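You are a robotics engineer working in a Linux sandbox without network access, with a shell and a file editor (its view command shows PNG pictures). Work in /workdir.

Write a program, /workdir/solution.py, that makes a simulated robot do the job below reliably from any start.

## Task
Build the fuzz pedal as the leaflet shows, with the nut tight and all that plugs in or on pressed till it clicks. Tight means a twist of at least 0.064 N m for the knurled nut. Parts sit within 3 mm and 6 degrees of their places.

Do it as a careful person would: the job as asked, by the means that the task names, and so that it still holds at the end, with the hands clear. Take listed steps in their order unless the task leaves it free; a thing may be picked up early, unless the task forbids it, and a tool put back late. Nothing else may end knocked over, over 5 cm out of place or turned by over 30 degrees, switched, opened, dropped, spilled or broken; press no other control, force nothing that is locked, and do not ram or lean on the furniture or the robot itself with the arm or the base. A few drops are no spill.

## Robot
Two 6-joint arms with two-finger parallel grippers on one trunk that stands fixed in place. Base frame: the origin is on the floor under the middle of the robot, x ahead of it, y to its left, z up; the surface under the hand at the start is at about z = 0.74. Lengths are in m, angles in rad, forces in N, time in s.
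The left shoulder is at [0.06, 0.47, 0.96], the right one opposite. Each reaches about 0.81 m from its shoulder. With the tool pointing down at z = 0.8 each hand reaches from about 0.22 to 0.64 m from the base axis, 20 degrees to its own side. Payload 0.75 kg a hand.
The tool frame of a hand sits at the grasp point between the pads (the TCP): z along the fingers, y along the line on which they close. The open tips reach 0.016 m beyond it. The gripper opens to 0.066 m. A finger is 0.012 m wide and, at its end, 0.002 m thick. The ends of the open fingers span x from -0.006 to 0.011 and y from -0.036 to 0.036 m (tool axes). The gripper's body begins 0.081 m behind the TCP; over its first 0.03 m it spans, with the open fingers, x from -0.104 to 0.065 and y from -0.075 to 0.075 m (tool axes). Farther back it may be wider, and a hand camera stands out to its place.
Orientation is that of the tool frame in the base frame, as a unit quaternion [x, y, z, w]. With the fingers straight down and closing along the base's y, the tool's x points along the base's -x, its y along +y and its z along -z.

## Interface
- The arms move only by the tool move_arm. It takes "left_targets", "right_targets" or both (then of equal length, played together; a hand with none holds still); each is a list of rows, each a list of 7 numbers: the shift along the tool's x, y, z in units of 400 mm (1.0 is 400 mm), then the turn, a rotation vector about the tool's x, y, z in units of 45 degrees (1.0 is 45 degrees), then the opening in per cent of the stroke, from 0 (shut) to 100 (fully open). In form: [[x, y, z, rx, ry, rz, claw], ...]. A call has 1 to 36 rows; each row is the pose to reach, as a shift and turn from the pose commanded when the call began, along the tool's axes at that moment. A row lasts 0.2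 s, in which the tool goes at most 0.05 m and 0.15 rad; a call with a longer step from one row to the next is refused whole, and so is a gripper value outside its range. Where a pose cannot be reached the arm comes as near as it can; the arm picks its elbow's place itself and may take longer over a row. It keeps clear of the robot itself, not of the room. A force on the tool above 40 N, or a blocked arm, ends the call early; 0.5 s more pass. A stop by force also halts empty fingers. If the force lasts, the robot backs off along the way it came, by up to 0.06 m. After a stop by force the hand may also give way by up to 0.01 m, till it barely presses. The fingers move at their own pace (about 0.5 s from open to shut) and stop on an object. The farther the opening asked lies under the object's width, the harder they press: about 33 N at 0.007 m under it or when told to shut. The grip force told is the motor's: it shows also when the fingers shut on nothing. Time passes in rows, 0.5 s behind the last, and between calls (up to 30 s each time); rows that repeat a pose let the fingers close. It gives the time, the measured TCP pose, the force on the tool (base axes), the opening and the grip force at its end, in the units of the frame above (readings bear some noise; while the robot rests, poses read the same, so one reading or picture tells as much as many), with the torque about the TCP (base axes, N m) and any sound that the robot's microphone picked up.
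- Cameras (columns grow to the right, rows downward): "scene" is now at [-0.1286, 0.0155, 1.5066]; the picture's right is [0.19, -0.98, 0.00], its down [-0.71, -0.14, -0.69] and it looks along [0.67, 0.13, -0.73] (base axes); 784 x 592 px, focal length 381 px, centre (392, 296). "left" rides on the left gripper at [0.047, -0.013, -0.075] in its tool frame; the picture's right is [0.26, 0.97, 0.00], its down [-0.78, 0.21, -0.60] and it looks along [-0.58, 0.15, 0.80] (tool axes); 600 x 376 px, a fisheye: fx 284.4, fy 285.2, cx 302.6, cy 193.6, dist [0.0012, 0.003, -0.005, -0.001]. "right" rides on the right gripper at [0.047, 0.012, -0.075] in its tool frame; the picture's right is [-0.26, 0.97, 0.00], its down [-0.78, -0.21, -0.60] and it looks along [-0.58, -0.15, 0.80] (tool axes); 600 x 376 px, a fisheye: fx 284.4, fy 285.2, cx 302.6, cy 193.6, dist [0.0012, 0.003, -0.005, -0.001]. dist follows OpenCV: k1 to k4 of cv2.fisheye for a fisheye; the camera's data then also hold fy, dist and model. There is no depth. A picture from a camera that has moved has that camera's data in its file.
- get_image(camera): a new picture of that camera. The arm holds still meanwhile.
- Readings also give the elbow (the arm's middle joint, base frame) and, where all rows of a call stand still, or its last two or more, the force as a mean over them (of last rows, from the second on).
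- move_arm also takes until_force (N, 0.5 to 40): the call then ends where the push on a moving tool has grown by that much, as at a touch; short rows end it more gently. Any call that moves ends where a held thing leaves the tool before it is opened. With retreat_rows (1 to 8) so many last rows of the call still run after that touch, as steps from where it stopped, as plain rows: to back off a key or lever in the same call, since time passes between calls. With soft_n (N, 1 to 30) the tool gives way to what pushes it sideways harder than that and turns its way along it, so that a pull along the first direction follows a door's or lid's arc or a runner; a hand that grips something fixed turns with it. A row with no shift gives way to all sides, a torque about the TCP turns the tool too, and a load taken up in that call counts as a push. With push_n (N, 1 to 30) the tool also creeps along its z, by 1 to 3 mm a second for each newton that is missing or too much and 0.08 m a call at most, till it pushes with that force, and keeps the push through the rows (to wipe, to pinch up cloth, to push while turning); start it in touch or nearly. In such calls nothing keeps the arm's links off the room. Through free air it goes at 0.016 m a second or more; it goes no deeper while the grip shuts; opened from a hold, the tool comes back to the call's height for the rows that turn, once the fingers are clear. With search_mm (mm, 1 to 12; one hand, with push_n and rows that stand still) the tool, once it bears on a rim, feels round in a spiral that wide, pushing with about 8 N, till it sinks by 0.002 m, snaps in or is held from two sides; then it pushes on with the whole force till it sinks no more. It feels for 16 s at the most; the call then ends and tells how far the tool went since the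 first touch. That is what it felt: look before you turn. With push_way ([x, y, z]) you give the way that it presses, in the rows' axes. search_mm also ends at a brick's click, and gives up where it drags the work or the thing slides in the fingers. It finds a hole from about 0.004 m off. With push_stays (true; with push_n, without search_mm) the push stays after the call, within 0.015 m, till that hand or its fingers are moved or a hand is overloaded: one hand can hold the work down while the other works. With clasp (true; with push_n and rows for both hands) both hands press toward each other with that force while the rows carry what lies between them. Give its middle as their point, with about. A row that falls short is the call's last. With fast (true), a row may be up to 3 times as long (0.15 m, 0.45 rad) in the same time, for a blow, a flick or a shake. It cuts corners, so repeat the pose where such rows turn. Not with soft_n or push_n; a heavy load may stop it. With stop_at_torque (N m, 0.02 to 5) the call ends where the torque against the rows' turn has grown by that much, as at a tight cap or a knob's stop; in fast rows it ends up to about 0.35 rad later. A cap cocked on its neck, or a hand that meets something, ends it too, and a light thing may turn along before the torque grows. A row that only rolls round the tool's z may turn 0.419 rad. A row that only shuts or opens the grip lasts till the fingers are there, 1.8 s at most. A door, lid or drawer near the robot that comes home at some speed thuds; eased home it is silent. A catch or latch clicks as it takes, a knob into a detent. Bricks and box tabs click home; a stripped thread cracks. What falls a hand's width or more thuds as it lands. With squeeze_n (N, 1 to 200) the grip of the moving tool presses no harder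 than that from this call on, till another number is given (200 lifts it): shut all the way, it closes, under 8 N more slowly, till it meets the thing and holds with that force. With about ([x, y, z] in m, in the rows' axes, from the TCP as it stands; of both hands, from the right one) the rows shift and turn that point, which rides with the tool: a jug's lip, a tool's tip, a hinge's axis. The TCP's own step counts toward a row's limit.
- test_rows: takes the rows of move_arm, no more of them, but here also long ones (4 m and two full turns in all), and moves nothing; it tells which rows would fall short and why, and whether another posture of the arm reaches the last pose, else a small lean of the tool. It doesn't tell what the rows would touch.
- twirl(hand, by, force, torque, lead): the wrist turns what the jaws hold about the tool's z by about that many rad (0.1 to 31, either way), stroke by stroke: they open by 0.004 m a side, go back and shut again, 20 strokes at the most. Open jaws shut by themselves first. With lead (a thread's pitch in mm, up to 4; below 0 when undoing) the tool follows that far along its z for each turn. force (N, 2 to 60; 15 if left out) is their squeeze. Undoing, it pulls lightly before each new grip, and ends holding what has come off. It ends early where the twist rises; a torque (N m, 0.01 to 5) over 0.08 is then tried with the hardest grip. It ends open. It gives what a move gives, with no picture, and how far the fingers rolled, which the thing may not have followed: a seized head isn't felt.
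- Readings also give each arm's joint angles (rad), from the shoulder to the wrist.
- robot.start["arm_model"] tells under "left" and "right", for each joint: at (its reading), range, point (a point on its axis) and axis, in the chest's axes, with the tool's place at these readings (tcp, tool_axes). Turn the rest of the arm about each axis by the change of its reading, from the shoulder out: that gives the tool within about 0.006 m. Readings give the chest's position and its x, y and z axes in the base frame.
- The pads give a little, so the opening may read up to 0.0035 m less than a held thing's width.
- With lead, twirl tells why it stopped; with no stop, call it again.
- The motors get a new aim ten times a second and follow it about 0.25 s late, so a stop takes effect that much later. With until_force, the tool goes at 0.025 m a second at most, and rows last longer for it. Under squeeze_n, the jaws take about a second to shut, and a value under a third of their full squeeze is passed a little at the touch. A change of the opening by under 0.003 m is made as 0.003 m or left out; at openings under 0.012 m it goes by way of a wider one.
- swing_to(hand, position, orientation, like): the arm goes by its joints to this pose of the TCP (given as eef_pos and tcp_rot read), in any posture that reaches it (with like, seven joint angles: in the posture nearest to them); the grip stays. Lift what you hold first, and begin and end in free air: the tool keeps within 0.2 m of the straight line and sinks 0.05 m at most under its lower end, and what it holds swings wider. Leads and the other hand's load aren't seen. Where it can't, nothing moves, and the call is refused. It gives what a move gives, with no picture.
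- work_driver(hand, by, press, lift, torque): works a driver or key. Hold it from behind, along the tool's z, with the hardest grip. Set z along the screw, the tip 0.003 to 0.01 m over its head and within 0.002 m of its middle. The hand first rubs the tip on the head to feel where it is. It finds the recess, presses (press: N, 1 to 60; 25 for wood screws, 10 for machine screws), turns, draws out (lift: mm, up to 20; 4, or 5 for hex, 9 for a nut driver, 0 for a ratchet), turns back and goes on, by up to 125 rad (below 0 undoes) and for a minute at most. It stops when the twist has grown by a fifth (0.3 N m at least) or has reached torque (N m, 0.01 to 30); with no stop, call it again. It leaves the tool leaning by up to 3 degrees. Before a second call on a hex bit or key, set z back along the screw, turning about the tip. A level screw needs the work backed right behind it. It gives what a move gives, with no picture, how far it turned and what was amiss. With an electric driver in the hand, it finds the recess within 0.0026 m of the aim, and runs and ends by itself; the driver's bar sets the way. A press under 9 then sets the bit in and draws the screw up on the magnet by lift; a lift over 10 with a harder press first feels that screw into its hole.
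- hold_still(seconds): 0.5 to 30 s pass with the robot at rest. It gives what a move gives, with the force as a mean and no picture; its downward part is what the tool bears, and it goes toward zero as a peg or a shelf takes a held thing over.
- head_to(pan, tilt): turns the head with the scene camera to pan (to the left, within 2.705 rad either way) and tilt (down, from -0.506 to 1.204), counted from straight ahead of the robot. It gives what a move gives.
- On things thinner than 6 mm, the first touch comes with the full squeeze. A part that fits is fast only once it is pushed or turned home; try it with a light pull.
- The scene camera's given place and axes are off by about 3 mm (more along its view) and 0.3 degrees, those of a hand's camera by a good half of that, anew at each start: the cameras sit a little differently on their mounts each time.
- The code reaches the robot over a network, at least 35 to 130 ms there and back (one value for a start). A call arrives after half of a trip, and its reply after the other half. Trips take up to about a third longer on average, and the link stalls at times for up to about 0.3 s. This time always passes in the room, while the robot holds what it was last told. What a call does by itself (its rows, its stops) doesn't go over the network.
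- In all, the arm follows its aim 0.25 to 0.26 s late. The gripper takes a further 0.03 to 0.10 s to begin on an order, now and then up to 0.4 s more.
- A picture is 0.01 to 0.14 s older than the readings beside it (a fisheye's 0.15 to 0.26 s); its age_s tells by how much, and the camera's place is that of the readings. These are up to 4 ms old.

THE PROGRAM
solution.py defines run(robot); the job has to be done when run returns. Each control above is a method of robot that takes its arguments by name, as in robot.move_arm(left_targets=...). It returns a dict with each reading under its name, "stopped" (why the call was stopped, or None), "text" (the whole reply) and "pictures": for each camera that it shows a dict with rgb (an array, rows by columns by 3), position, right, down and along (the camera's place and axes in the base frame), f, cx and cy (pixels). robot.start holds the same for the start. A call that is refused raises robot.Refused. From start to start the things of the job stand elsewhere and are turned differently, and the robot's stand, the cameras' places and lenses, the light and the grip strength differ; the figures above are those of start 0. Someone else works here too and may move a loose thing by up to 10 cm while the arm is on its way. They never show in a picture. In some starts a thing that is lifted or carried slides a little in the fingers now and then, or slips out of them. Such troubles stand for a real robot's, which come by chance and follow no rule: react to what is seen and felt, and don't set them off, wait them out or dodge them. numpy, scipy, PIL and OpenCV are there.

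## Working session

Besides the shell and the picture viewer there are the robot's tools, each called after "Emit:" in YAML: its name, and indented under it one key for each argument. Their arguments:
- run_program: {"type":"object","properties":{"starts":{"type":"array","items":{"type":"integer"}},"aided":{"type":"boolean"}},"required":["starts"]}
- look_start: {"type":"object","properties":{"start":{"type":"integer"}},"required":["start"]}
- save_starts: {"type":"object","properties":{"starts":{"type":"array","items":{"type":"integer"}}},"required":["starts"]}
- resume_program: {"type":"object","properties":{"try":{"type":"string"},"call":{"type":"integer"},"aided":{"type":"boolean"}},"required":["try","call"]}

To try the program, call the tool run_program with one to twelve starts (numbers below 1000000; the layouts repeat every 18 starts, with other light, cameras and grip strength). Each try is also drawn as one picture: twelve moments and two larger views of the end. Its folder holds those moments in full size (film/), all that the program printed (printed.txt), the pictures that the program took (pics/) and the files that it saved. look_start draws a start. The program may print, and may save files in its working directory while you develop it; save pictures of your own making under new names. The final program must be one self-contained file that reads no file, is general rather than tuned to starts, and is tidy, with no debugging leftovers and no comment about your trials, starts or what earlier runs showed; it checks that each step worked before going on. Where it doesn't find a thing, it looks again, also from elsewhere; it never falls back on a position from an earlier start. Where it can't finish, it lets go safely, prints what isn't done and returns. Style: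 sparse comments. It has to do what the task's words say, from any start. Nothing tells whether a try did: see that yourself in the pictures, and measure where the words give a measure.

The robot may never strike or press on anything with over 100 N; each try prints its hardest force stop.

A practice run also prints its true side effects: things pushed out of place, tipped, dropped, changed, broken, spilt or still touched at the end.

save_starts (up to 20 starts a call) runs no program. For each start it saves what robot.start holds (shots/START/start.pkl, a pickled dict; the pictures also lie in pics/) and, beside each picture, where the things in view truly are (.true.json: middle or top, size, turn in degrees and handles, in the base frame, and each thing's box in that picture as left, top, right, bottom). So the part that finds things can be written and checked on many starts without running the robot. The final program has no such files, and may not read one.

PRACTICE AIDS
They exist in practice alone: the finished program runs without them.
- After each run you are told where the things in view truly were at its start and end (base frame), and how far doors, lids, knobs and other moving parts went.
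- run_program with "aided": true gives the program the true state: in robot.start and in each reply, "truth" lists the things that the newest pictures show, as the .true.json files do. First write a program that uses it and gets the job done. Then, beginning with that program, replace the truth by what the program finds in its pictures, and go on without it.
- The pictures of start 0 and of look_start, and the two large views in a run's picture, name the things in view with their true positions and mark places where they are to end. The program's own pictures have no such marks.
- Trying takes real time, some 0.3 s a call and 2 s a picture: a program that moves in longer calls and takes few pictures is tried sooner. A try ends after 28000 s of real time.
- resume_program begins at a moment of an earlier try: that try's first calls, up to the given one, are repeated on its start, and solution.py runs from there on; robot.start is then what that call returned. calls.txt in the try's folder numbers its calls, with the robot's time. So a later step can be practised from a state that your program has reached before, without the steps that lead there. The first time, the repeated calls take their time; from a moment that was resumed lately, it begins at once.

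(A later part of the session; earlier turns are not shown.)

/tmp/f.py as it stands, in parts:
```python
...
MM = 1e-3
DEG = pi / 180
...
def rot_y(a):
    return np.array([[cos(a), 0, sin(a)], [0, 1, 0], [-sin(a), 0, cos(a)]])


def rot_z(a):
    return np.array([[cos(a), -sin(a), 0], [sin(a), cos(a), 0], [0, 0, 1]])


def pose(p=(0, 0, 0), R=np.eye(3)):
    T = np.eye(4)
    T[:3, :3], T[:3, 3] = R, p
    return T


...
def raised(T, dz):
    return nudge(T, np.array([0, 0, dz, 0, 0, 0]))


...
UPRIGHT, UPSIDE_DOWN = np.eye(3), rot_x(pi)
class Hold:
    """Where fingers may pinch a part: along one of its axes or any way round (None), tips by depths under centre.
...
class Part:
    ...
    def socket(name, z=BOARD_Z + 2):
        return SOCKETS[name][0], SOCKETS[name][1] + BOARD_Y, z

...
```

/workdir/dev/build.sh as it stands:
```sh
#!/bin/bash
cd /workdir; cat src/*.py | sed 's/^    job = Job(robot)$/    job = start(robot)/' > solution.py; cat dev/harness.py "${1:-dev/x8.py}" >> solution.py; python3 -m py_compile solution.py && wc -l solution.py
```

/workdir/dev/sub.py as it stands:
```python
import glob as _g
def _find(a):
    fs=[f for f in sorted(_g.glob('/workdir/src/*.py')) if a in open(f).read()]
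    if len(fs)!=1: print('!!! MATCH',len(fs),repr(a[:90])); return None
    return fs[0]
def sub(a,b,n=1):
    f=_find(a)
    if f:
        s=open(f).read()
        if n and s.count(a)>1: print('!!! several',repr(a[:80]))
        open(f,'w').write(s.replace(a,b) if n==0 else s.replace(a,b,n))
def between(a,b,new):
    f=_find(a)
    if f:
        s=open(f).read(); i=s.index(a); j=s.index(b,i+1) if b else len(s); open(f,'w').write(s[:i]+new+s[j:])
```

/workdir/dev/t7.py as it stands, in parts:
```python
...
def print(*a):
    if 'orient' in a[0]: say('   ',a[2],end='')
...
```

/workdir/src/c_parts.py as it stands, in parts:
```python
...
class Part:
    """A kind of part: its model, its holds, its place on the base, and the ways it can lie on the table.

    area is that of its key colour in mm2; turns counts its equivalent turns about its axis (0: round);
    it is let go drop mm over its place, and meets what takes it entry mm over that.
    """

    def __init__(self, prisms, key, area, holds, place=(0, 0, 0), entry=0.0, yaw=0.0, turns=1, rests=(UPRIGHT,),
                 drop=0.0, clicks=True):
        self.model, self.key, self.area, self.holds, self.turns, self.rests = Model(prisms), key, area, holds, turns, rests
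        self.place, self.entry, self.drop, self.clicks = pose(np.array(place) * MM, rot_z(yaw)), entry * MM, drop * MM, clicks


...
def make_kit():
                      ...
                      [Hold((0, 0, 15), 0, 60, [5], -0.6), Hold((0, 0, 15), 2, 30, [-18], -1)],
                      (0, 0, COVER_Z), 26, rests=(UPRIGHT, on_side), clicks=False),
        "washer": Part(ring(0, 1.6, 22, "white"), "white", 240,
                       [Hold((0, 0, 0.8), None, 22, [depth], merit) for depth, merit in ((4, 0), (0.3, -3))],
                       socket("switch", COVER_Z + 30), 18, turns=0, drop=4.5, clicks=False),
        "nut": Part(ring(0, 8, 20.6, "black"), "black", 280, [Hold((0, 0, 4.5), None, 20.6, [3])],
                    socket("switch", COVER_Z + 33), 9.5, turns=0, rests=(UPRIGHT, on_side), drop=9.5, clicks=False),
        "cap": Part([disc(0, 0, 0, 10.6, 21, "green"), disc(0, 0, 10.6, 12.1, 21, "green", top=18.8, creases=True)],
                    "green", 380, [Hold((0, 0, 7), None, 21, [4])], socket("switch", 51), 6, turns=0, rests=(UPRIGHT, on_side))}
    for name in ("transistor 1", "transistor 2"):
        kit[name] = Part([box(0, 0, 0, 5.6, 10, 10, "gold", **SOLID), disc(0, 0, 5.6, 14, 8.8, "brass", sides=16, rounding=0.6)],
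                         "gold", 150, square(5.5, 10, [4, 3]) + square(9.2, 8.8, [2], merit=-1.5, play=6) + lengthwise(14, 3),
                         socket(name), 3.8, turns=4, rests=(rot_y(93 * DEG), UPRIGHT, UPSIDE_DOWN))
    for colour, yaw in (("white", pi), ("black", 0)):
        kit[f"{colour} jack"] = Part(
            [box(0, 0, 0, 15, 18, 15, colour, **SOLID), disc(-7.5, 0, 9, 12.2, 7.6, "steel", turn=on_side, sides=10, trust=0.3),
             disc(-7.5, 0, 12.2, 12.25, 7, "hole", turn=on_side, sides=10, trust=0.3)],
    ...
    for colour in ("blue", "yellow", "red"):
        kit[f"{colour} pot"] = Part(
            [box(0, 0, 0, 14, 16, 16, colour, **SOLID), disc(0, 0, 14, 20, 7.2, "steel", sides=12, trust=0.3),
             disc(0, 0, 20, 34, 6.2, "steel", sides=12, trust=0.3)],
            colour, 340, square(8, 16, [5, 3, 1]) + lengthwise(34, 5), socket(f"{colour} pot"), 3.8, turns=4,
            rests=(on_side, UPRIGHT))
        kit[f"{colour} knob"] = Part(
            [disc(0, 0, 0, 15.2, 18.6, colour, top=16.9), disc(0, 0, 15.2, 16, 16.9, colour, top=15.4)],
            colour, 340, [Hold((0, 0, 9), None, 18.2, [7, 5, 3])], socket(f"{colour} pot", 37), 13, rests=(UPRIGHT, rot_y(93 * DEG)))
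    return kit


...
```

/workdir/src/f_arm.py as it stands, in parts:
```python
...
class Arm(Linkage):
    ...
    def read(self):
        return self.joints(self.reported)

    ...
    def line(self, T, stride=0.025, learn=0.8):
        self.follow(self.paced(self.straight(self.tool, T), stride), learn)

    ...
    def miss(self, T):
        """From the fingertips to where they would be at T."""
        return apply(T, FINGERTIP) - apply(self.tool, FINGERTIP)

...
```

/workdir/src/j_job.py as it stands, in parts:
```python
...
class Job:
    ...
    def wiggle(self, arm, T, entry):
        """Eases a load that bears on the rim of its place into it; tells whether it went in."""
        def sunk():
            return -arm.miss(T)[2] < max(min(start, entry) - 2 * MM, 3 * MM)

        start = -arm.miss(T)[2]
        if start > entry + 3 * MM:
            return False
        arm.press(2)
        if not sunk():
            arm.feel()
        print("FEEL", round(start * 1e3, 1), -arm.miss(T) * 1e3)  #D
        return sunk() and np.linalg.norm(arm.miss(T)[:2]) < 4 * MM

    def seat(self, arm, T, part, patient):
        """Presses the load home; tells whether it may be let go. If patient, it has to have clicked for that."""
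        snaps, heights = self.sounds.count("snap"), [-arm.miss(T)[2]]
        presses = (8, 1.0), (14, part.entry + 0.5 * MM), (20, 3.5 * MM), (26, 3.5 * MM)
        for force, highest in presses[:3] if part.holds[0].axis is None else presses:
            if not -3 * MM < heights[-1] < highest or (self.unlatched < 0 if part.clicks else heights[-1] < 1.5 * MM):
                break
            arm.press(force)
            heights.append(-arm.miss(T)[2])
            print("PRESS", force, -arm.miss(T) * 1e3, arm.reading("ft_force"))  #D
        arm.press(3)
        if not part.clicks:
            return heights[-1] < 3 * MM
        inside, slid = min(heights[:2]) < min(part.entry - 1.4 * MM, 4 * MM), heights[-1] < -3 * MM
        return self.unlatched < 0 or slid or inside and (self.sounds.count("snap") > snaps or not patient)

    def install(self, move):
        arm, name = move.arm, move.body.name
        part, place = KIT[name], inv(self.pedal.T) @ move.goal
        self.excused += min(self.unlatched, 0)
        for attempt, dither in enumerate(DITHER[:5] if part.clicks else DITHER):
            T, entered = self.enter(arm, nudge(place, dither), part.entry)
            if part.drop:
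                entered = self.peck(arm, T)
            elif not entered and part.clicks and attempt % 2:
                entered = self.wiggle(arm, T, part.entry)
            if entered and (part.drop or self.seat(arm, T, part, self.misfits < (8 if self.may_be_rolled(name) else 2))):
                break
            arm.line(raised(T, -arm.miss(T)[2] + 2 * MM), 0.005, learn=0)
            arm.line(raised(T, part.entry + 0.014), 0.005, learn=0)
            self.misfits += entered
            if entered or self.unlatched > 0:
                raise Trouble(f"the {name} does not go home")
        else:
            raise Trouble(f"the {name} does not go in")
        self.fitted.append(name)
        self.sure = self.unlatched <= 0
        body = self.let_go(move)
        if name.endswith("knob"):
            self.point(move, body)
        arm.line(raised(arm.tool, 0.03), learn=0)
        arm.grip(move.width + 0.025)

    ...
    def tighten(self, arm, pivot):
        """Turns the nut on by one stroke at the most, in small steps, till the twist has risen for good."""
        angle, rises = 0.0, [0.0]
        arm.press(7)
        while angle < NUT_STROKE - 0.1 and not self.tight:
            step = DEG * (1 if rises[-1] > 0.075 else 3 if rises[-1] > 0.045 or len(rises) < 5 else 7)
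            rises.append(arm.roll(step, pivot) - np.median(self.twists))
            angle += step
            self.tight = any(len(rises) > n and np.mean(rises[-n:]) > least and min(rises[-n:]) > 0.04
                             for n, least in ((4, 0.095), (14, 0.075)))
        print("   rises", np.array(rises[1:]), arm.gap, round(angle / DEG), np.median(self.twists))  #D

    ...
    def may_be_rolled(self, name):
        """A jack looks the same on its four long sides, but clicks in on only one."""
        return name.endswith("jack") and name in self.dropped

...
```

```bash
cd /workdir && diff <(cat src_bak10/*.py) <(cat src/*.py)
```

```text
783c783
< STROKE = 0.066
---
> STROKE, LIGHT, FIRM = 0.066, 2, 200
1007c1007
<     def grip(self, opening):
---
>     def grip(self, opening, squeeze=FIRM):
1011c1011
<                 return self.send([self.aim] * 2)
---
>                 return self.send([self.aim] * 2, squeeze_n=squeeze)
1865c1865
< HOVER, NUT_STROKE = 0.04, 1.5 * pi
---
> HOVER, NUT_STROKE, THREAD = 0.04, 1.5 * pi, 13 * pi
2353,2354c2353,2361
<     def twist(self, arm, pivot):
<         """Turns the gripped nut by one stroke, in ever smaller steps as the twist rises, till it is tight."""
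---
>     def spin(self, arm, pivot):
>         """Runs the nut down by one stroke; the twists felt meanwhile are the wrist's own friction."""
>         for step in [NUT_STROKE / 4] * 4:
>             self.twists.append(arm.roll(step, pivot))
>             self.turned += step
>         print("   twists", np.array(self.twists[-4:]), arm.gap, arm.reading("grip_force"), self.sounds.count("pop"))  #D
> 
>     def tighten(self, arm, pivot):
>         """Turns the nut on by one stroke at the most, in small steps, till the twist has risen for good."""
2356,2362c2363,2367
<         while angle < NUT_STROKE - 0.05 and not self.tight:
<             step = 1 if rises[-1] > 0.075 else 3 if rises[-1] > 0.045 else 7 if self.turned > 10 * pi else 70
<             step = min(step * DEG, NUT_STROKE - angle)
<             twist = arm.roll(step, pivot)
<             angle, self.turned = angle + step, self.turned + step
<             rises.append(twist - np.median(self.twists[:24] + [twist]))
<             self.twists.append(twist)
---
>         arm.press(7)
>         while angle < NUT_STROKE - 0.1 and not self.tight:
>             step = DEG * (1 if rises[-1] > 0.075 else 3 if rises[-1] > 0.045 or len(rises) < 5 else 7)
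>             rises.append(arm.roll(step, pivot) - np.median(self.twists))
>             angle += step
2365c2370
<         print("   twists", np.array(self.twists[-len(rises) + 1:]), arm.gap)  #D
---
>         print("   rises", np.array(rises[1:]), arm.gap, round(angle / DEG), np.median(self.twists))  #D
2383c2388,2390
<         arm.grip(0)
---
>         free = self.turned < THREAD
>         arm.relax()
>         arm.grip(0, LIGHT if free else FIRM)  # A long turn in a firm grip levers the switch out of its socket.
2385c2392
<         gripped, pivot = abs(arm.gap - 0.0195) < 2.5 * MM, apply(inv(arm.tool) @ T, FINGERTIP) * [1, 0, 1]
---
>         gripped, pivot = abs(arm.gap - 0.02) < 2.5 * MM, apply(inv(arm.tool) @ T, FINGERTIP) * [1, 0, 1]
2387,2388c2394
<             arm.press(7)
<             self.twist(arm, pivot)
---
>             (self.spin if free else self.tighten)(arm, pivot)
2504c2510
<                 self.persist("tightening the nut", self.screw, 14)
---
>                 self.persist("tightening the nut", self.screw, 22)
```

```bash
cd /workdir && cat > dev/p1.py <<'EOF'
exec(open('/workdir/dev/sub.py').read())
sub("0.04, 1.5 * pi, 13 * pi", "0.04, 1.5 * pi, 14.5 * pi")
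sub('''            step = DEG * (1 if rises[-1] > 0.075 else 3 if rises[-1] > 0.045 or len(rises) < 5 else 7)''',
    '''            step = DEG * (1.5 if rises[-1] > 0.075 else 3 if rises[-1] > 0.04 or len(rises) < 8 else 7)''')
sub('''            self.tight = any(len(rises) > n and np.mean(rises[-n:]) > least and min(rises[-n:]) > 0.04
                             for n, least in ((4, 0.095), (14, 0.075)))''',
    '''            self.tight = any(len(rises) > n and np.mean(rises[-n:]) > least for n, least in ((4, 0.13), (14, 0.1)))''')
sub('''        print("FEEL", round(start * 1e3, 1), -arm.miss(T) * 1e3)  #D
        return sunk() and np.linalg.norm(arm.miss(T)[:2]) < 4 * MM
''','''        print("FEEL", round(start * 1e3, 1), -arm.miss(T) * 1e3)  #D
        if not sunk() or np.linalg.norm(arm.miss(T)[:2]) > 4 * MM:
            return False
        if -arm.miss(T)[2] > 2 * MM:
            arm.line(raised(arm.tool, arm.miss(T)[2] - 1 * MM), 0.002, learn=0)
            print("SINK", -arm.miss(T) * 1e3)  #D
        return True
''')
EOF
python3 dev/p1.py; cat dev/pops2.py; python3 dev/pops2.py 068 069 2>&1 | tail -30; grep -h -A12 "===== cap" runs/068_start14[0-3]/log.txt | cut -c1-150 | head -60
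```

```text
import re,sys,glob,collections
C=collections.Counter(); N=0; R=collections.Counter()
for d in sorted(sum((glob.glob(f'runs/{r}_start*') for r in sys.argv[1:]),[])):
    L=open(d+'/log.txt').read().split('\n'); part='pre'; N+=1; seen=set()
    for i,l in enumerate(L):
        if l.startswith('====='): part=l[6:]
        if 'nut on' in l: part='screw'
        if 'heard' in l and 'pop' in l and part!='screw':
            nxt=next(m for m in L[i+1:] if not m.startswith('   [')); prv=next(m for m in L[:i][::-1] if not m.startswith('   ['))
            print(d[5:],part,'|',prv.strip()[:62],'|',re.search(r'heard: [^|]*',l).group(0)[7:].strip(),'|',nxt.strip()[:62])
            C[part,nxt.split()[0]]+=1; seen.add(part)
    for p in seen: R[p]+=1
print(N,R)
for k,v in sorted(C.items()): print(k,v)
068_start138 blue knob | ENTER 8.3 [-0.04 -0.1  10.82] [-0.8 -0.1  3.9] | pop | ENTER 3.7 [-0.19 -0.2   3.53] [ 0.1 -0.2  0.8]
068_start139 black jack | PRESS 26 [-0.12 -0.29 -0.59] [ 3.7  3.4 29.1] | pop | let go 0.0248 0.0
068_start139 cap | ENTER 2.5 [-0.47 -0.04  2.51] [ 0.9 -0.4  1.9] | pop | ENTER -1.0 [1.19 0.9  1.23] [-1.7 -2.   6.6]
068_start140 cap | PRESS 20 [-0.97 -0.55 -8.08] [ 2.5  3.6 17.7] | pop | let go 0.0315 0.1
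068_start140 blue knob | FEEL 11.6 [-0.8  -1.34  7.81] | pop | PRESS 8 [-0.98 -2.85  2.54] [-0.8  1.4  5.6]
068_start142 cap | PRESS 20 [ 0.06 -0.31 -0.03] [ 2.1  2.9 18.1] | pop | let go 0.0317 0.0
068_start142 blue knob | ENTER 8.3 [-0.52  0.84 12.26] [-1.1 -0.1 11.7] | pop | FEEL 12.3 [-1.08 -0.99  2.36]
068_start143 switch | PRESS 20 [-0.13  0.24 -0.92] [ 2.5  3.7 19.4] | pop | let go 0.0268 0.0
068_start146 transistor 2 | PRESS 14 [-0.23  0.58 -0.17] [ 0.5 -1.5 17.7] | pop | let go 0.02 0.0
068_start147 nut | ENTER -1.0 [-0.58 -1.29 -2.63] [-0.1 -4.4  0.6] | pop | let go 0.03 0.0
068_start148 cap | ABOVE [-0.42 -0.67  6.59] | pop | ENTER 2.5 [-0.28 -0.41  3.1 ] [-2.2 -5.6  2.9]
068_start148 blue knob | FEEL 12.2 [-0.67 -0.44  9.08] | pop | PRESS 8 [-1.38 -2.89  2.59] [0.1 1.1 3.8]
Traceback (most recent call last):
  File "/workdir/dev/pops2.py", line 4, in <module>
    L=open(d+'/log.txt').read().split('\n'); part='pre'; N+=1; seen=set()
      ~~~~^^^^^^^^^^^^^^
FileNotFoundError: [Errno 2] No such file or directory: 'runs/069_start150/log.txt'
===== cap
  note 146 locate cap score 0.57 d [-0.54  0.98  0.21] [0. 0. 0.]
straddle [-0.4  -1.61 -0.73]
take right cap miss [-0.6  -1.68 -0.63] tilt 0
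gap 0.0208 0.021 26.2 miss [-0.6  -1.68 -0.63]
  note 147 inspect True cap score 0.56 d [ 0.64 -0.03 -0.01] [0.09 0.58 0.14]
      unmoved 0.29 0.29
   slid? 0.29 0.42 [ 0.72  0.12 -1.61  0.13  0.93  0.32]
  note 148 inspect True cap score 0.29 d [-0.16 -0.03 -0.13] [-0.04  0.2  -0.01]
  note 149 sight base score 0.50 d [-1.46  0.99 -0.51] [0.06 0.35 0.11]
      load on pedal [ 0.51 -0.55 18.89 -0.45 -0.37  0.27]
      unmoved 0.33 0.33
   slid? 0.33 0.44 [ 0.75  0.19 -1.51  0.14  1.27 -0.81]
--
===== cap
  note 147 locate cap score 0.63 d [-0.13  0.39  0.07] [0. 0. 0.]
straddle [-1.14 -0.34  0.12]
take right cap miss [-0.98 -0.37  0.64] tilt 0
gap 0.0208 0.021 26.7 miss [-0.98 -0.37  0.64]
  note 148 inspect True cap score 0.61 d [ 0.02 -0.05 -0.05] [ 0.12  0.58 -0.14]
      unmoved 0.39 0.38
  note 149 inspect True cap score 0.39 d [-0.05 -0.1  -0.06] [ 0.12  0.29 -0.01]
  note 150 sight base score 0.56 d [-0.93 -0.49 -0.54] [-0.33  0.18  0.  ]
      load on pedal [-0.27  0.17 22.56  0.48 -0.21 -0.26]
      unmoved 0.35 0.35
  note 151 inspect True cap score 0.35 d [-0.03 -0.08 -0.04] [ 0.05  0.3  -0.01]
  note 152 sight base score 0.58 d [0.18 0.01 0.04] [ 0.1  -0.26  0.03]
--
===== cap
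   [816 move_arm] stops so far: 1, the hardest at 40 N
  note 154 locate cap score 0.59 d [0.28 0.77 0.11] [0. 0. 0.]
   [818 move_arm] stops so far: 1, the hardest at 40 N
   [819 move_arm] stops so far: 1, the hardest at 40 N
straddle [0.71 1.51 1.4 ]
   [820 move_arm] stops so far: 1, the hardest at 40 N
take right cap miss [-0.1   2.09  1.92] tilt 0
gap 0.0206 0.021 27.0 miss [-0.1   2.09  1.92]
   [821 move_arm] stops so far: 1, the hardest at 40 N
  note 155 inspect True cap score 0.48 d [-0.22 -0.08 -0.04] [ 0.1   0.49 -0.14]
   [823 move_arm] stops so far: 1, the hardest at 40 N
      unmoved 0.26 0.3
--
===== cap
   [807 move_arm] stops so far: 1, the hardest at 40 N
  note 148 locate cap score 0.52 d [-0.96 -0.32  0.03] [0. 0. 0.]
   [809 move_arm] stops so far: 1, the hardest at 40 N
   [810 move_arm] stops so far: 1, the hardest at 40 N
straddle [ 1.8  -0.38  0.08]
   [811 move_arm] stops so far: 1, the hardest at 40 N
take right cap miss [-0.37 -0.82 -0.63] tilt 14
gap 0.0207 0.021 30.9 miss [-0.37 -0.82 -0.63]
   [812 move_arm] stops so far: 1, the hardest at 40 N
   slid? 0.19 0.4 [ 1.61 -0.25 -1.59  1.03 -8.05  2.58]
  note 149 inspect True cap score 0.40 d [ 1.61 -0.25 -1.59] [ 1.03 -8.05  2.58]
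   [814 move_arm] stops so far: 1, the hardest at 40 N
```

```bash
cd /workdir && cat > dev/p1.py <<'EOF'
exec(open('/workdir/dev/sub.py').read())
sub('''    it is let go drop mm over its place, and meets what takes it entry mm over that.
''','''    it is let go drop mm over its place, and meets what takes it entry mm over that; bears is the push in N
    that can be given through a grip on it.
''')
sub('''                 drop=0.0, clicks=True):''','''                 drop=0.0, clicks=True, bears=26):''')
sub('''        self.place, self.entry, self.drop, self.clicks = pose(np.array(place) * MM, rot_z(yaw)), entry * MM, drop * MM, clicks
''','''        self.place, self.entry, self.drop = pose(np.array(place) * MM, rot_z(yaw)), entry * MM, drop * MM
        self.clicks, self.bears = clicks, bears
''')
sub('''[Hold((0, 0, 7), None, 21, [4])], socket("switch", 51), 6, turns=0, rests=(UPRIGHT, on_side))}''',
    '''[Hold((0, 0, 7), None, 21, [4])], socket("switch", 51), 6, turns=0, rests=(UPRIGHT, on_side), bears=8)}''')
sub('''socket(f"{colour} pot", 37), 13, rests=(UPRIGHT, rot_y(93 * DEG)))''','''socket(f"{colour} pot", 37), 13,
            rests=(UPRIGHT, rot_y(93 * DEG)), bears=20)''')
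sub('''        presses = (8, 1.0), (14, part.entry + 0.5 * MM), (20, 3.5 * MM), (26, 3.5 * MM)
        for force, highest in presses[:3] if part.holds[0].axis is None else presses:
            if not -3 * MM < heights[-1] < highest or (self.unlatched < 0 if part.clicks else heights[-1] < 1.5 * MM):
                break
''','''        for force, highest in (8, 1.0), (14, part.entry + 0.5 * MM), (20, 3.5 * MM), (26, 3.5 * MM):
            home = self.unlatched < 0 if part.clicks else heights[-1] < 1.5 * MM
            if home or force > part.bears or not -3 * MM < heights[-1] < highest:
                break
''')
sub('''            if entered and (part.drop or self.seat(arm, T, part, self.misfits < (8 if self.may_be_rolled(name) else 2))):''',
    '''            patient = part.bears > 8 and self.misfits < (8 if self.may_be_rolled(name) else 2)
            if entered and (part.drop or self.seat(arm, T, part, patient)):''')
EOF
python3 dev/p1.py; dev/build.sh; cat dev/x8.py
```

```text
2691 solution.py
LAST = None


def start(robot):
    return Job(Tap(robot))


def finish(job):
    say(f"fitted {len(job.fitted)} unlatched {job.unlatched} pops {job.sounds.count('pop')} tight {job.tight} real {time.time() - T0:.0f} cpu {time.process_time():.0f} mem {__import__('resource').getrusage(0).ru_maxrss // 1024}")
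```

Emit:
run_program:
  starts: [162,163,164,165,166,167,168,169,170,171,172,173]

```text
start 162: the program ran to its end; ended at 1531 s after 937 calls; force stops 0; side effects: none; picture: runs/073_start162/film.png
truly, at the start (base frame, m): pedal base middle [0.441, 0.007, 0.75], turned -79.0 degrees; pedal cover middle [0.431, -0.1, 0.755], turned -86.0 degrees; switch washer middle [0.564, -0.158, 0.754], turned -86.0 degrees; circuit board middle [0.467, 0.1, 0.756], turned -98.0 degrees; pedal battery middle [0.597, 0.282, 0.748], turned -66.0 degrees; transistor middle [0.553, 0.138, 0.745], turned -74.0 degrees; transistor middle [0.325, 0.175, 0.745], turned 33.0 degrees; white jack socket middle [0.444, 0.162, 0.747], turned -116.0 degrees; black jack socket middle [0.609, 0.182, 0.747], turned -76.0 degrees; red potentiometer middle [0.49, 0.297, 0.748], turned 168.0 degrees; yellow potentiometer middle [0.601, 0.013, 0.748], turned -77.0 degrees; blue potentiometer middle [0.442, 0.202, 0.748], turned 172.0 degrees; foot switch middle [0.288, 0.092, 0.748], turned 58.0 degrees; knurled nut middle [0.436, -0.19, 0.744], turned -104.0 degrees; red knob middle [0.567, -0.034, 0.748], turned 116.0 degrees; yellow knob middle [0.386, -0.247, 0.748], turned 43.0 degrees
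truly, at the end (base frame, m): pedal base middle [0.338, 0.065, 0.75], turned 165.0 degrees; pedal cover middle [0.339, 0.065, 0.76], turned 165.0 degrees; switch washer middle [0.344, 0.087, 0.776], turned -43.0 degrees; knurled nut middle [0.344, 0.087, 0.782], turned 61.0 degrees; red knob middle [0.337, 0.01, 0.785], turned 165.0 degrees; yellow knob middle [0.311, 0.017, 0.785], turned 166.0 degrees; blue knob middle [0.331, 0.036, 0.785], turned 166.0 degrees; switch topper middle [0.344, 0.087, 0.797], turned 107.0 degrees; thumb nut middle [0.424, 0.652, 0.906], turned -90.0 degrees; black block middle [0.409, -0.413, 0.795], turned -90.0 degrees; red block middle [0.337, -0.485, 0.783], turned -86.0 degrees; teal block middle [0.409, -0.485, 0.77], turned -94.0 degrees; yellow block middle [0.337, -0.413, 0.758], turned -89.0 degrees; red block middle [0.481, -0.413, 0.783], turned -92.0 degrees; guard cage middle [0.424, 0.72, 0.857], turned -90.0 degrees; scrap tray middle [0.377, 0.492, 0.755], turned -90.0 degrees
fitted 17 unlatched 0 pops 4 tight True real 1294 cpu 135 mem 328

start 163: the program ran to its end; ended at 1706 s after 989 calls; force stops 0; side effects: none; picture: runs/073_start163/film.png
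truly, at the start (base frame, m): pedal base middle [0.369, -0.064, 0.75], turned -90.0 degrees; pedal cover middle [0.392, -0.198, 0.755], turned -90.0 degrees; switch washer middle [0.466, -0.275, 0.754], turned -110.0 degrees; circuit board middle [0.406, 0.058, 0.756], turned -73.0 degrees; pedal battery middle [0.333, 0.248, 0.748], turned -78.0 degrees; transistor middle [0.3, 0.181, 0.745], turned 29.0 degrees; transistor middle [0.249, -0.018, 0.745], turned -103.0 degrees; white jack socket middle [0.241, 0.078, 0.747], turned -86.0 degrees; black jack socket middle [0.499, -0.073, 0.747], turned 12.0 degrees; red potentiometer middle [0.431, 0.159, 0.748], turned 116.0 degrees; yellow potentiometer middle [0.572, 0.145, 0.748], turned 90.0 degrees; blue potentiometer middle [0.475, 0.24, 0.748], turned 72.0 degrees; foot switch middle [0.54, -0.125, 0.748], turned -112.0 degrees; knurled nut middle [0.529, 0.062, 0.744], turned 125.0 degrees; red knob middle [0.404, -0.264, 0.748], turned -80.0 degrees; yellow knob middle [0.557, -0.187, 0.748], turned 92.0 degrees
truly, at the end (base frame, m): pedal base middle [0.368, -0.064, 0.75], turned -88.0 degrees; pedal cover middle [0.368, -0.064, 0.76], turned -88.0 degrees; switch washer middle [0.347, -0.065, 0.776], turned -25.0 degrees; red potentiometer middle [0.422, -0.049, 0.773], turned -90.0 degrees; yellow potentiometer middle [0.422, -0.076, 0.773], turned 1.0 degrees; blue potentiometer middle [0.398, -0.063, 0.773], turned 93.0 degrees; foot switch middle [0.346, -0.064, 0.777], turned -178.0 degrees; knurled nut middle [0.346, -0.064, 0.782], turned 152.0 degrees; red knob middle [0.422, -0.049, 0.785], turned -88.0 degrees; yellow knob middle [0.422, -0.076, 0.785], turned -88.0 degrees; blue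 knob middle [0.398, -0.063, 0.785], turned -89.0 degrees; switch topper middle [0.346, -0.064, 0.797], turned -62.0 degrees; thumb nut middle [0.374, 0.552, 0.906], turned -90.0 degrees; guard cage middle [0.374, 0.62, 0.857], turned -90.0 degrees; valve shield middle [0.374, 0.62, 0.838], turned -90.0 degrees; black block middle [0.359, -0.513, 0.795], turned -90.0 degrees
fitted 17 unlatched 0 pops 3 tight True real 1378 cpu 140 mem 323

start 164: the program ran to its end; ended at 1567 s after 922 calls; force stops 0; side effects: none; picture: runs/073_start164/film.png
truly, at the start (base frame, m): pedal base middle [0.41, 0.088, 0.75], turned -97.0 degrees; pedal cover middle [0.442, 0.002, 0.755], turned -90.0 degrees; switch washer middle [0.517, -0.076, 0.754], turned -85.0 degrees; circuit board middle [0.442, 0.218, 0.756], turned -90.0 degrees; pedal battery middle [0.295, 0.263, 0.748], turned 41.0 degrees; transistor middle [0.649, 0.382, 0.745], turned -173.0 degrees; transistor middle [0.481, 0.151, 0.745], turned 4.0 degrees; white jack socket middle [0.523, 0.165, 0.747], turned 28.0 degrees; black jack socket middle [0.562, 0.289, 0.747], turned 143.0 degrees; red potentiometer middle [0.53, 0.107, 0.748], turned 93.0 degrees; yellow potentiometer middle [0.333, 0.191, 0.748], turned -122.0 degrees; blue potentiometer middle [0.575, 0.236, 0.748], turned 140.0 degrees; foot switch middle [0.273, 0.123, 0.748], turned -126.0 degrees; knurled nut middle [0.572, 0.168, 0.744], turned 102.0 degrees; red knob middle [0.399, -0.09, 0.748], turned -148.0 degrees; yellow knob middle [0.584, -0.048, 0.748], turned 79.0 degrees
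truly, at the end (base frame, m): pedal base middle [0.323, 0.056, 0.75], turned -20.0 degrees; pedal cover middle [0.323, 0.056, 0.76], turned -20.0 degrees; switch washer middle [0.316, 0.036, 0.776], turned -21.0 degrees; knurled nut middle [0.315, 0.036, 0.782], turned 18.0 degrees; red knob middle [0.329, 0.112, 0.785], turned -19.0 degrees; yellow knob middle [0.354, 0.103, 0.785], turned -20.0 degrees; blue knob middle [0.333, 0.085, 0.785], turned -20.0 degrees; switch topper middle [0.315, 0.036, 0.797], turned 13.0 degrees; red block middle [0.337, -0.385, 0.783], turned -86.0 degrees; teal block middle [0.409, -0.385, 0.77], turned -94.0 degrees; black block middle [0.409, -0.313, 0.795], turned -90.0 degrees; diffuser board middle [0.454, -0.54, 0.762], turned -90.0 degrees; thumb nut middle [0.424, 0.752, 0.906], turned -90.0 degrees; blown valve middle [0.517, 0.571, 0.786], turned -90.0 degrees; scrap tray middle [0.377, 0.592, 0.755], turned -90.0 degrees; yellow block middle [0.337, -0.313, 0.758], turned -89.0 degrees
fitted 17 unlatched 0 pops 0 tight True real 1280 cpu 126 mem 328

start 165: the program ran to its end; ended at 1430 s after 887 calls; force stops 0; side effects: none; picture: runs/073_start165/film.png
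truly, at the start (base frame, m): pedal base middle [0.354, -0.371, 0.75], turned -85.0 degrees; pedal cover middle [0.442, -0.117, 0.755], turned 133.0 degrees; switch washer middle [0.566, -0.172, 0.754], turned -71.0 degrees; circuit board middle [0.505, 0.053, 0.756], turned -94.0 degrees; pedal battery middle [0.392, 0.145, 0.748], turned 130.0 degrees; transistor middle [0.34, -0.127, 0.745], turned 99.0 degrees; white jack socket middle [0.363, 0.044, 0.747], turned 169.0 degrees; black jack socket middle [0.385, 0.232, 0.747], turned 30.0 degrees; red potentiometer middle [0.468, 0.168, 0.748], turned -31.0 degrees; yellow potentiometer middle [0.292, 0.158, 0.748], turned -163.0 degrees; blue potentiometer middle [0.292, -0.12, 0.748], turned -71.0 degrees; foot switch middle [0.53, 0.183, 0.748], turned 77.0 degrees; knurled nut middle [0.532, -0.354, 0.744], turned 118.0 degrees; red knob middle [0.464, -0.351, 0.748], turned -158.0 degrees; yellow knob middle [0.53, -0.259, 0.748], turned -102.0 degrees; blue knob middle [0.296, -0.034, 0.748], turned -179.0 degrees
truly, at the end (base frame, m): pedal base middle [0.306, 0.066, 0.75], turned 179.0 degrees; pedal cover middle [0.306, 0.066, 0.76], turned 179.0 degrees; switch washer middle [0.307, 0.088, 0.776], turned -30.0 degrees; red potentiometer middle [0.318, 0.012, 0.773], turned 88.0 degrees; yellow potentiometer middle [0.291, 0.012, 0.773], turned 89.0 degrees; blue potentiometer middle [0.305, 0.036, 0.773], turned 88.0 degrees; knurled nut middle [0.306, 0.088, 0.782], turned -61.0 degrees; red knob middle [0.318, 0.012, 0.785], turned 179.0 degrees; yellow knob middle [0.291, 0.012, 0.785], turned 177.0 degrees; blue knob middle [0.305, 0.036, 0.785], turned 178.0 degrees; switch topper middle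 [0.306, 0.088, 0.797], turned -64.0 degrees; thumb nut middle [0.424, 0.552, 0.906], turned -90.0 degrees; keeper bar middle [0.424, 0.62, 0.886], turned -90.0 degrees; guard cage middle [0.424, 0.62, 0.857], turned -90.0 degrees; thumb nut middle [0.424, 0.688, 0.906], turned -90.0 degrees; valve shield middle [0.424, 0.62, 0.838], turned -90.0 degrees
fitted 17 unlatched 0 pops 2 tight True real 1206 cpu 119 mem 328

start 166: the program ran to its end; ended at 1529 s after 876 calls; force stops 0; side effects: none; picture: runs/073_start166/film.png
truly, at the start (base frame, m): pedal base middle [0.444, -0.066, 0.75], turned -94.0 degrees; pedal cover middle [0.417, -0.171, 0.755], turned -89.0 degrees; switch washer middle [0.54, -0.268, 0.754], turned -100.0 degrees; circuit board middle [0.462, 0.056, 0.756], turned -85.0 degrees; pedal battery middle [0.605, -0.071, 0.748], turned 92.0 degrees; transistor middle [0.472, -0.006, 0.745], turned -82.0 degrees; transistor middle [0.592, 0.132, 0.745], turned -162.0 degrees; white jack socket middle [0.267, 0.071, 0.747], turned -168.0 degrees; black jack socket middle [0.459, 0.243, 0.747], turned 159.0 degrees; red potentiometer middle [0.297, -0.09, 0.748], turned 66.0 degrees; yellow potentiometer middle [0.493, 0.128, 0.748], turned -91.0 degrees; blue potentiometer middle [0.352, 0.189, 0.748], turned 126.0 degrees; foot switch middle [0.599, -0.142, 0.748], turned 2.0 degrees; knurled nut middle [0.296, -0.203, 0.744], turned 69.0 degrees; red knob middle [0.385, -0.284, 0.748], turned -82.0 degrees; yellow knob middle [0.433, -0.271, 0.748], turned -145.0 degrees
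truly, at the end (base frame, m): pedal base middle [0.33, 0.046, 0.75], turned 163.0 degrees; pedal cover middle [0.329, 0.046, 0.76], turned 163.0 degrees; switch washer middle [0.336, 0.067, 0.776], turned 14.0 degrees; red potentiometer middle [0.327, -0.009, 0.773], turned 73.0 degrees; yellow potentiometer middle [0.301, -0.002, 0.773], turned 72.0 degrees; blue potentiometer middle [0.321, 0.017, 0.773], turned 72.0 degrees; knurled nut middle [0.336, 0.067, 0.782], turned -11.0 degrees; red knob middle [0.327, -0.009, 0.785], turned 163.0 degrees; yellow knob middle [0.301, -0.002, 0.785], turned 162.0 degrees; blue knob middle [0.321, 0.017, 0.785], turned 162.0 degrees; switch topper middle [0.336, 0.067, 0.797], turned 68.0 degrees; thumb nut middle [0.424, 0.552, 0.906], turned -90.0 degrees; guard cage middle [0.424, 0.62, 0.857], turned -90.0 degrees; thumb nut middle [0.424, 0.688, 0.906], turned -90.0 degrees; black block middle [0.409, -0.513, 0.795], turned -90.0 degrees; valve shield middle [0.424, 0.62, 0.838], turned -90.0 degrees
fitted 17 unlatched 0 pops 2 tight True real 1208 cpu 113 mem 328

start 167: the program ran to its end; ended at 1685 s after 988 calls; force stops 0; side effects: none; picture: runs/073_start167/film.png
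truly, at the start (base frame, m): pedal base middle [0.379, 0.014, 0.75], turned -95.0 degrees; pedal cover middle [0.445, -0.077, 0.755], turned -91.0 degrees; switch washer middle [0.438, -0.179, 0.754], turned -89.0 degrees; circuit board middle [0.544, 0.091, 0.756], turned -67.0 degrees; pedal battery middle [0.426, 0.26, 0.748], turned 15.0 degrees; transistor middle [0.322, 0.18, 0.745], turned -62.0 degrees; transistor middle [0.599, 0.198, 0.745], turned -103.0 degrees; white jack socket middle [0.379, 0.161, 0.747], turned -46.0 degrees; black jack socket middle [0.539, 0.164, 0.747], turned -26.0 degrees; red potentiometer middle [0.346, -0.068, 0.748], turned -90.0 degrees; yellow potentiometer middle [0.269, 0.165, 0.748], turned -26.0 degrees; blue potentiometer middle [0.455, 0.367, 0.748], turned -1.0 degrees; foot switch middle [0.416, 0.153, 0.748], turned 92.0 degrees; knurled nut middle [0.574, -0.143, 0.744], turned -28.0 degrees; red knob middle [0.548, 0.02, 0.748], turned -177.0 degrees; yellow knob middle [0.381, -0.144, 0.748], turned 34.0 degrees
truly, at the end (base frame, m): pedal base middle [0.355, 0.071, 0.75], turned -138.0 degrees; pedal cover middle [0.355, 0.071, 0.76], turned -138.0 degrees; switch washer middle [0.341, 0.087, 0.776], turned -168.0 degrees; black jack socket middle [0.347, 0.056, 0.764], turned -138.0 degrees; knurled nut middle [0.34, 0.087, 0.782], turned 17.0 degrees; red knob middle [0.401, 0.04, 0.785], turned -140.0 degrees; yellow knob middle [0.381, 0.022, 0.785], turned -136.0 degrees; blue knob middle [0.375, 0.048, 0.785], turned -138.0 degrees; switch topper middle [0.34, 0.087, 0.797], turned 136.0 degrees; thumb nut middle [0.424, 0.652, 0.906], turned -90.0 degrees; red block middle [0.337, -0.485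, 0.783], turned -86.0 degrees; black block middle [0.409, -0.413, 0.795], turned -90.0 degrees; teal block middle [0.409, -0.485, 0.77], turned -94.0 degrees; yellow block middle [0.337, -0.413, 0.758], turned -89.0 degrees; red block middle [0.481, -0.413, 0.783], turned -92.0 degrees; blown valve middle [0.517, 0.471, 0.786], turned -90.0 degrees
fitted 17 unlatched 0 pops 0 tight True real 1310 cpu 125 mem 322

start 168: the program ran to its end; ended at 1796 s after 1059 calls; force stops 0; side effects: none; picture: runs/073_start168/film.png
truly, at the start (base frame, m): pedal base middle [0.636, -0.188, 0.75], turned -180.0 degrees; pedal cover middle [0.579, -0.025, 0.755], turned -84.0 degrees; switch washer middle [0.554, -0.27, 0.754], turned -65.0 degrees; circuit board middle [0.529, 0.101, 0.756], turned -93.0 degrees; pedal battery middle [0.439, -0.08, 0.748], turned -71.0 degrees; transistor middle [0.44, 0.075, 0.745], turned -123.0 degrees; transistor middle [0.384, 0.252, 0.745], turned 56.0 degrees; white jack socket middle [0.437, 0.025, 0.747], turned 33.0 degrees; black jack socket middle [0.35, 0.031, 0.747], turned 53.0 degrees; red potentiometer middle [0.64, 0.053, 0.748], turned -13.0 degrees; yellow potentiometer middle [0.315, 0.199, 0.748], turned 81.0 degrees; blue potentiometer middle [0.35, 0.137, 0.748], turned 101.0 degrees; foot switch middle [0.575, 0.234, 0.748], turned -30.0 degrees; knurled nut middle [0.59, -0.328, 0.744], turned -137.0 degrees; red knob middle [0.373, -0.267, 0.748], turned -121.0 degrees; yellow knob middle [0.391, -0.214, 0.748], turned -141.0 degrees
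truly, at the end (base frame, m): pedal base middle [0.369, 0.102, 0.75], turned -152.0 degrees; pedal cover middle [0.369, 0.102, 0.76], turned -152.0 degrees; switch washer middle [0.359, 0.121, 0.776], turned 28.0 degrees; yellow potentiometer middle [0.382, 0.048, 0.773], turned 28.0 degrees; knurled nut middle [0.358, 0.122, 0.782], turned -146.0 degrees; red knob middle [0.406, 0.061, 0.785], turned -155.0 degrees; yellow knob middle [0.382, 0.048, 0.785], turned -152.0 degrees; blue knob middle [0.383, 0.076, 0.785], turned -154.0 degrees; switch topper middle [0.358, 0.122, 0.797], turned -150.0 degrees; thumb nut middle [0.474, 0.602, 0.906], turned -90.0 degrees; black block middle [0.459, -0.463, 0.795], turned -90.0 degrees; red block middle [0.387, -0.535, 0.783], turned -86.0 degrees; guard cage middle [0.474, 0.67, 0.857], turned -90.0 degrees; yellow block middle [0.387, -0.463, 0.758], turned -89.0 degrees; teal block middle [0.459, -0.535, 0.77], turned -94.0 degrees; valve shield middle [0.474, 0.67, 0.838], turned -90.0 degrees
fitted 17 unlatched 0 pops 0 tight True real 1520 cpu 199 mem 320

start 169: the program ran to its end; ended at 1787 s after 977 calls; force stops 0; side effects: none; picture: runs/073_start169/film.png
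truly, at the start (base frame, m): pedal base middle [0.527, -0.155, 0.75], turned 91.0 degrees; pedal cover middle [0.357, -0.318, 0.755], turned -174.0 degrees; switch washer middle [0.602, -0.27, 0.754], turned -125.0 degrees; circuit board middle [0.478, -0.051, 0.756], turned -60.0 degrees; pedal battery middle [0.557, 0.059, 0.748], turned -82.0 degrees; transistor middle [0.305, 0.074, 0.745], turned 136.0 degrees; white jack socket middle [0.381, -0.15, 0.747], turned -171.0 degrees; black jack socket middle [0.379, 0.108, 0.747], turned 40.0 degrees; red potentiometer middle [0.582, -0.072, 0.748], turned 47.0 degrees; yellow potentiometer middle [0.376, -0.022, 0.748], turned -106.0 degrees; blue potentiometer middle [0.686, 0.151, 0.748], turned -22.0 degrees; foot switch middle [0.535, 0.134, 0.748], turned -146.0 degrees; knurled nut middle [0.463, -0.336, 0.744], turned -46.0 degrees; red knob middle [0.427, -0.285, 0.748], turned 125.0 degrees; yellow knob middle [0.434, -0.382, 0.748], turned -13.0 degrees; blue knob middle [0.667, -0.306, 0.748], turned 104.0 degrees
truly, at the end (base frame, m): pedal base middle [0.32, -0.031, 0.75], turned 179.0 degrees; pedal cover middle [0.32, -0.031, 0.76], turned 179.0 degrees; switch washer middle [0.32, -0.009, 0.776], turned -32.0 degrees; circuit board middle [0.32, -0.047, 0.757], turned 179.0 degrees; pedal battery middle [0.321, 0.023, 0.757], turned 179.0 degrees; transistor middle [0.302, -0.009, 0.763], turned 89.0 degrees; transistor middle [0.339, -0.01, 0.763], turned -91.0 degrees; white jack socket middle [0.336, -0.038, 0.764], turned 179.0 degrees; red potentiometer middle [0.332, -0.086, 0.773], turned 90.0 degrees; yellow potentiometer middle [0.305, -0.085, 0.773], turned -91.0 degrees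; blue potentiometer middle [0.319, -0.061, 0.773], turned 88.0 degrees; foot switch middle [0.32, -0.009, 0.777], turned 179.0 degrees; knurled nut middle [0.32, -0.009, 0.782], turned -20.0 degrees; red knob middle [0.332, -0.086, 0.785], turned 178.0 degrees; yellow knob middle [0.305, -0.085, 0.785], turned -180.0 degrees; blue knob middle [0.319, -0.061, 0.785], turned -180.0 degrees
fitted 17 unlatched 0 pops 1 tight True real 1642 cpu 317 mem 326

start 170: the program ran to its end; ended at 1720 s after 1086 calls; force stops 0; side effects: none; picture: runs/073_start170/film.png
truly, at the start (base frame, m): pedal base middle [0.429, -0.166, 0.75], turned 93.0 degrees; pedal cover middle [0.458, -0.442, 0.755], turned 81.0 degrees; switch washer middle [0.525, -0.248, 0.754], turned -68.0 degrees; circuit board middle [0.391, -0.085, 0.756], turned -92.0 degrees; pedal battery middle [0.294, 0.145, 0.748], turned 37.0 degrees; transistor middle [0.487, 0.118, 0.745], turned -163.0 degrees; transistor middle [0.373, 0.033, 0.745], turned 119.0 degrees; white jack socket middle [0.421, 0.156, 0.747], turned 137.0 degrees; black jack socket middle [0.253, 0.056, 0.747], turned -95.0 degrees; red potentiometer middle [0.376, 0.123, 0.748], turned 81.0 degrees; yellow potentiometer middle [0.479, -0.009, 0.748], turned 22.0 degrees; blue potentiometer middle [0.543, -0.132, 0.748], turned -129.0 degrees; foot switch middle [0.431, 0.045, 0.748], turned 96.0 degrees; knurled nut middle [0.369, -0.36, 0.744], turned 112.0 degrees; red knob middle [0.392, -0.312, 0.748], turned 56.0 degrees; yellow knob middle [0.606, -0.41, 0.748], turned 111.0 degrees
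truly, at the end (base frame, m): pedal base middle [0.306, 0.03, 0.75], turned -2.0 degrees; pedal cover middle [0.305, 0.03, 0.76], turned -2.0 degrees; switch washer middle [0.304, 0.008, 0.776], turned -150.0 degrees; red potentiometer middle [0.294, 0.084, 0.773], turned -92.0 degrees; yellow potentiometer middle [0.321, 0.083, 0.773], turned -90.0 degrees; blue potentiometer middle [0.307, 0.06, 0.773], turned 88.0 degrees; knurled nut middle [0.305, 0.008, 0.782], turned 53.0 degrees; red knob middle [0.294, 0.084, 0.785], turned -2.0 degrees; yellow knob middle [0.321, 0.083, 0.785], turned -1.0 degrees; blue knob middle [0.307, 0.06, 0.785], turned -1.0 degrees; switch topper middle [0.305, 0.008, 0.797], turned 151.0 degrees; guard cage middle [0.374, 0.57, 0.857], turned -90.0 degrees; valve shield middle [0.374, 0.57, 0.838], turned -90.0 degrees; black block middle [0.359, -0.563, 0.795], turned -90.0 degrees; red block middle [0.431, -0.563, 0.783], turned -92.0 degrees; valve amplifier middle [0.412, 0.57, 0.826], turned -90.0 degrees
fitted 17 unlatched 0 pops 2 tight True real 1503 cpu 179 mem 323

start 171: the program ran to its end; ended at 1650 s after 969 calls; force stops 0; side effects: none; picture: runs/073_start171/film.png
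truly, at the start (base frame, m): pedal base middle [0.439, -0.051, 0.75], turned -20.0 degrees; pedal cover middle [0.313, -0.185, 0.755], turned 13.0 degrees; switch washer middle [0.532, -0.216, 0.754], turned -108.0 degrees; circuit board middle [0.473, 0.121, 0.756], turned -108.0 degrees; pedal battery middle [0.513, 0.208, 0.748], turned -96.0 degrees; transistor middle [0.325, 0.168, 0.745], turned -15.0 degrees; transistor middle [0.323, 0.057, 0.745], turned -142.0 degrees; white jack socket middle [0.297, 0.269, 0.747], turned 59.0 degrees; black jack socket middle [0.478, 0.282, 0.747], turned 77.0 degrees; red potentiometer middle [0.58, -0.113, 0.748], turned 82.0 degrees; yellow potentiometer middle [0.391, 0.202, 0.748], turned 154.0 degrees; blue potentiometer middle [0.443, 0.357, 0.748], turned -85.0 degrees; foot switch middle [0.567, 0.066, 0.748], turned -128.0 degrees; knurled nut middle [0.522, -0.05, 0.744], turned 97.0 degrees; red knob middle [0.399, -0.173, 0.748], turned 110.0 degrees; yellow knob middle [0.394, -0.242, 0.748], turned -1.0 degrees
truly, at the end (base frame, m): pedal base middle [0.371, -0.07, 0.75], turned 66.0 degrees; pedal cover middle [0.371, -0.07, 0.76], turned 66.0 degrees; switch washer middle [0.391, -0.079, 0.776], turned 97.0 degrees; pedal battery middle [0.421, -0.092, 0.757], turned 66.0 degrees; white jack socket middle [0.359, -0.082, 0.764], turned 66.0 degrees; foot switch middle [0.391, -0.079, 0.777], turned 154.0 degrees; knurled nut middle [0.391, -0.079, 0.782], turned 165.0 degrees; red knob middle [0.316, -0.06, 0.785], turned 65.0 degrees; yellow knob middle [0.327, -0.036, 0.785], turned 66.0 degrees; blue knob middle [0.344, -0.058, 0.785], turned 66.0 degrees; switch topper middle [0.391,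 -0.079, 0.797], turned -140.0 degrees; thumb nut middle [0.424, 0.652, 0.906], turned -90.0 degrees; black block middle [0.409, -0.413, 0.795], turned -90.0 degrees; red block middle [0.337, -0.485, 0.783], turned -86.0 degrees; teal block middle [0.409, -0.485, 0.77], turned -94.0 degrees; red block middle [0.481, -0.413, 0.783], turned -92.0 degrees
fitted 17 unlatched 0 pops 2 tight True real 1315 cpu 138 mem 324

start 172: the program ran to its end; ended at 1696 s after 973 calls; force stops 0; side effects: none; picture: runs/073_start172/film.png
truly, at the start (base frame, m): pedal base middle [0.392, -0.04, 0.75], turned -90.0 degrees; pedal cover middle [0.351, -0.206, 0.755], turned -176.0 degrees; switch washer middle [0.434, -0.156, 0.754], turned -111.0 degrees; circuit board middle [0.423, 0.036, 0.756], turned -86.0 degrees; pedal battery middle [0.427, 0.113, 0.748], turned 63.0 degrees; transistor middle [0.405, 0.175, 0.745], turned 64.0 degrees; transistor middle [0.306, 0.049, 0.745], turned -13.0 degrees; white jack socket middle [0.561, -0.074, 0.747], turned 174.0 degrees; black jack socket middle [0.531, 0.113, 0.747], turned 71.0 degrees; red potentiometer middle [0.27, 0.141, 0.748], turned 105.0 degrees; yellow potentiometer middle [0.504, -0.102, 0.748], turned -27.0 degrees; blue potentiometer middle [0.36, 0.183, 0.748], turned 95.0 degrees; foot switch middle [0.556, 0.259, 0.748], turned -46.0 degrees; knurled nut middle [0.58, -0.234, 0.744], turned 133.0 degrees; red knob middle [0.277, -0.063, 0.748], turned -2.0 degrees; yellow knob middle [0.507, -0.17, 0.748], turned -77.0 degrees
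truly, at the end (base frame, m): pedal base middle [0.352, -0.043, 0.75], turned -140.0 degrees; pedal cover middle [0.352, -0.043, 0.76], turned -140.0 degrees; switch washer middle [0.338, -0.026, 0.776], turned -21.0 degrees; circuit board middle [0.362, -0.055, 0.757], turned -140.0 degrees; pedal battery middle [0.317, -0.001, 0.757], turned -140.0 degrees; transistor middle [0.352, -0.014, 0.763], turned 130.0 degrees; transistor middle [0.324, -0.038, 0.763], turned 131.0 degrees; white jack socket middle [0.368, -0.037, 0.764], turned -140.0 degrees; black jack socket middle [0.344, -0.058, 0.764], turned -140.0 degrees; red potentiometer middle [0.397, -0.075, 0.773], turned -50.0 degrees; yellow potentiometer middle [0.376, -0.093, 0.773], turned -50.0 degrees; blue potentiometer middle [0.371, -0.066, 0.773], turned -50.0 degrees; foot switch middle [0.338, -0.026, 0.777], turned -140.0 degrees; knurled nut middle [0.338, -0.026, 0.782], turned 86.0 degrees; red knob middle [0.397, -0.075, 0.785], turned -139.0 degrees; yellow knob middle [0.376, -0.093, 0.785], turned -139.0 degrees
fitted 17 unlatched 0 pops 1 tight True real 1531 cpu 247 mem 325

start 173: the program ran to its end; ended at 1761 s after 1043 calls; force stops 0; side effects: none; picture: runs/073_start173/film.png
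truly, at the start (base frame, m): pedal base middle [0.444, 0.069, 0.75], turned 65.0 degrees; pedal cover middle [0.49, -0.043, 0.755], turned -92.0 degrees; switch washer middle [0.654, -0.075, 0.754], turned -96.0 degrees; circuit board middle [0.49, 0.185, 0.756], turned -94.0 degrees; pedal battery middle [0.359, -0.046, 0.748], turned -26.0 degrees; transistor middle [0.354, 0.279, 0.745], turned -67.0 degrees; transistor middle [0.536, 0.271, 0.745], turned -79.0 degrees; white jack socket middle [0.588, 0.247, 0.747], turned -34.0 degrees; black jack socket middle [0.648, 0.264, 0.747], turned -84.0 degrees; red potentiometer middle [0.603, 0.141, 0.748], turned 67.0 degrees; yellow potentiometer middle [0.569, 0.335, 0.748], turned 158.0 degrees; blue potentiometer middle [0.372, 0.232, 0.748], turned -127.0 degrees; foot switch middle [0.318, 0.184, 0.748], turned -169.0 degrees; knurled nut middle [0.645, 0.051, 0.744], turned -124.0 degrees; red knob middle [0.622, -0.236, 0.748], turned -59.0 degrees; yellow knob middle [0.596, -0.004, 0.748], turned -65.0 degrees
truly, at the end (base frame, m): pedal base middle [0.389, 0.094, 0.75], turned 89.0 degrees; pedal cover middle [0.389, 0.094, 0.76], turned 89.0 degrees; switch washer middle [0.411, 0.094, 0.776], turned -91.0 degrees; white jack socket middle [0.383, 0.078, 0.764], turned 89.0 degrees; red potentiometer middle [0.335, 0.081, 0.773], turned -1.0 degrees; knurled nut middle [0.411, 0.093, 0.782], turned 80.0 degrees; red knob middle [0.335, 0.081, 0.785], turned 87.0 degrees; yellow knob middle [0.336, 0.108, 0.785], turned 90.0 degrees; blue knob middle [0.359, 0.094, 0.785], turned 87.0 degrees; switch topper middle [0.411, 0.093, 0.797], turned 1.0 degrees; red block middle [0.387, -0.435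, 0.783], turned -86.0 degrees; thumb nut middle [0.474, 0.702, 0.906], turned -90.0 degrees; black block middle [0.459, -0.363, 0.795], turned -90.0 degrees; teal block middle [0.459, -0.435, 0.77], turned -94.0 degrees; yellow block middle [0.387, -0.363, 0.758], turned -89.0 degrees; scrap tray middle [0.427, 0.542, 0.755], turned -90.0 degrees
fitted 17 unlatched 0 pops 0 tight True real 1367 cpu 140 mem 322
```

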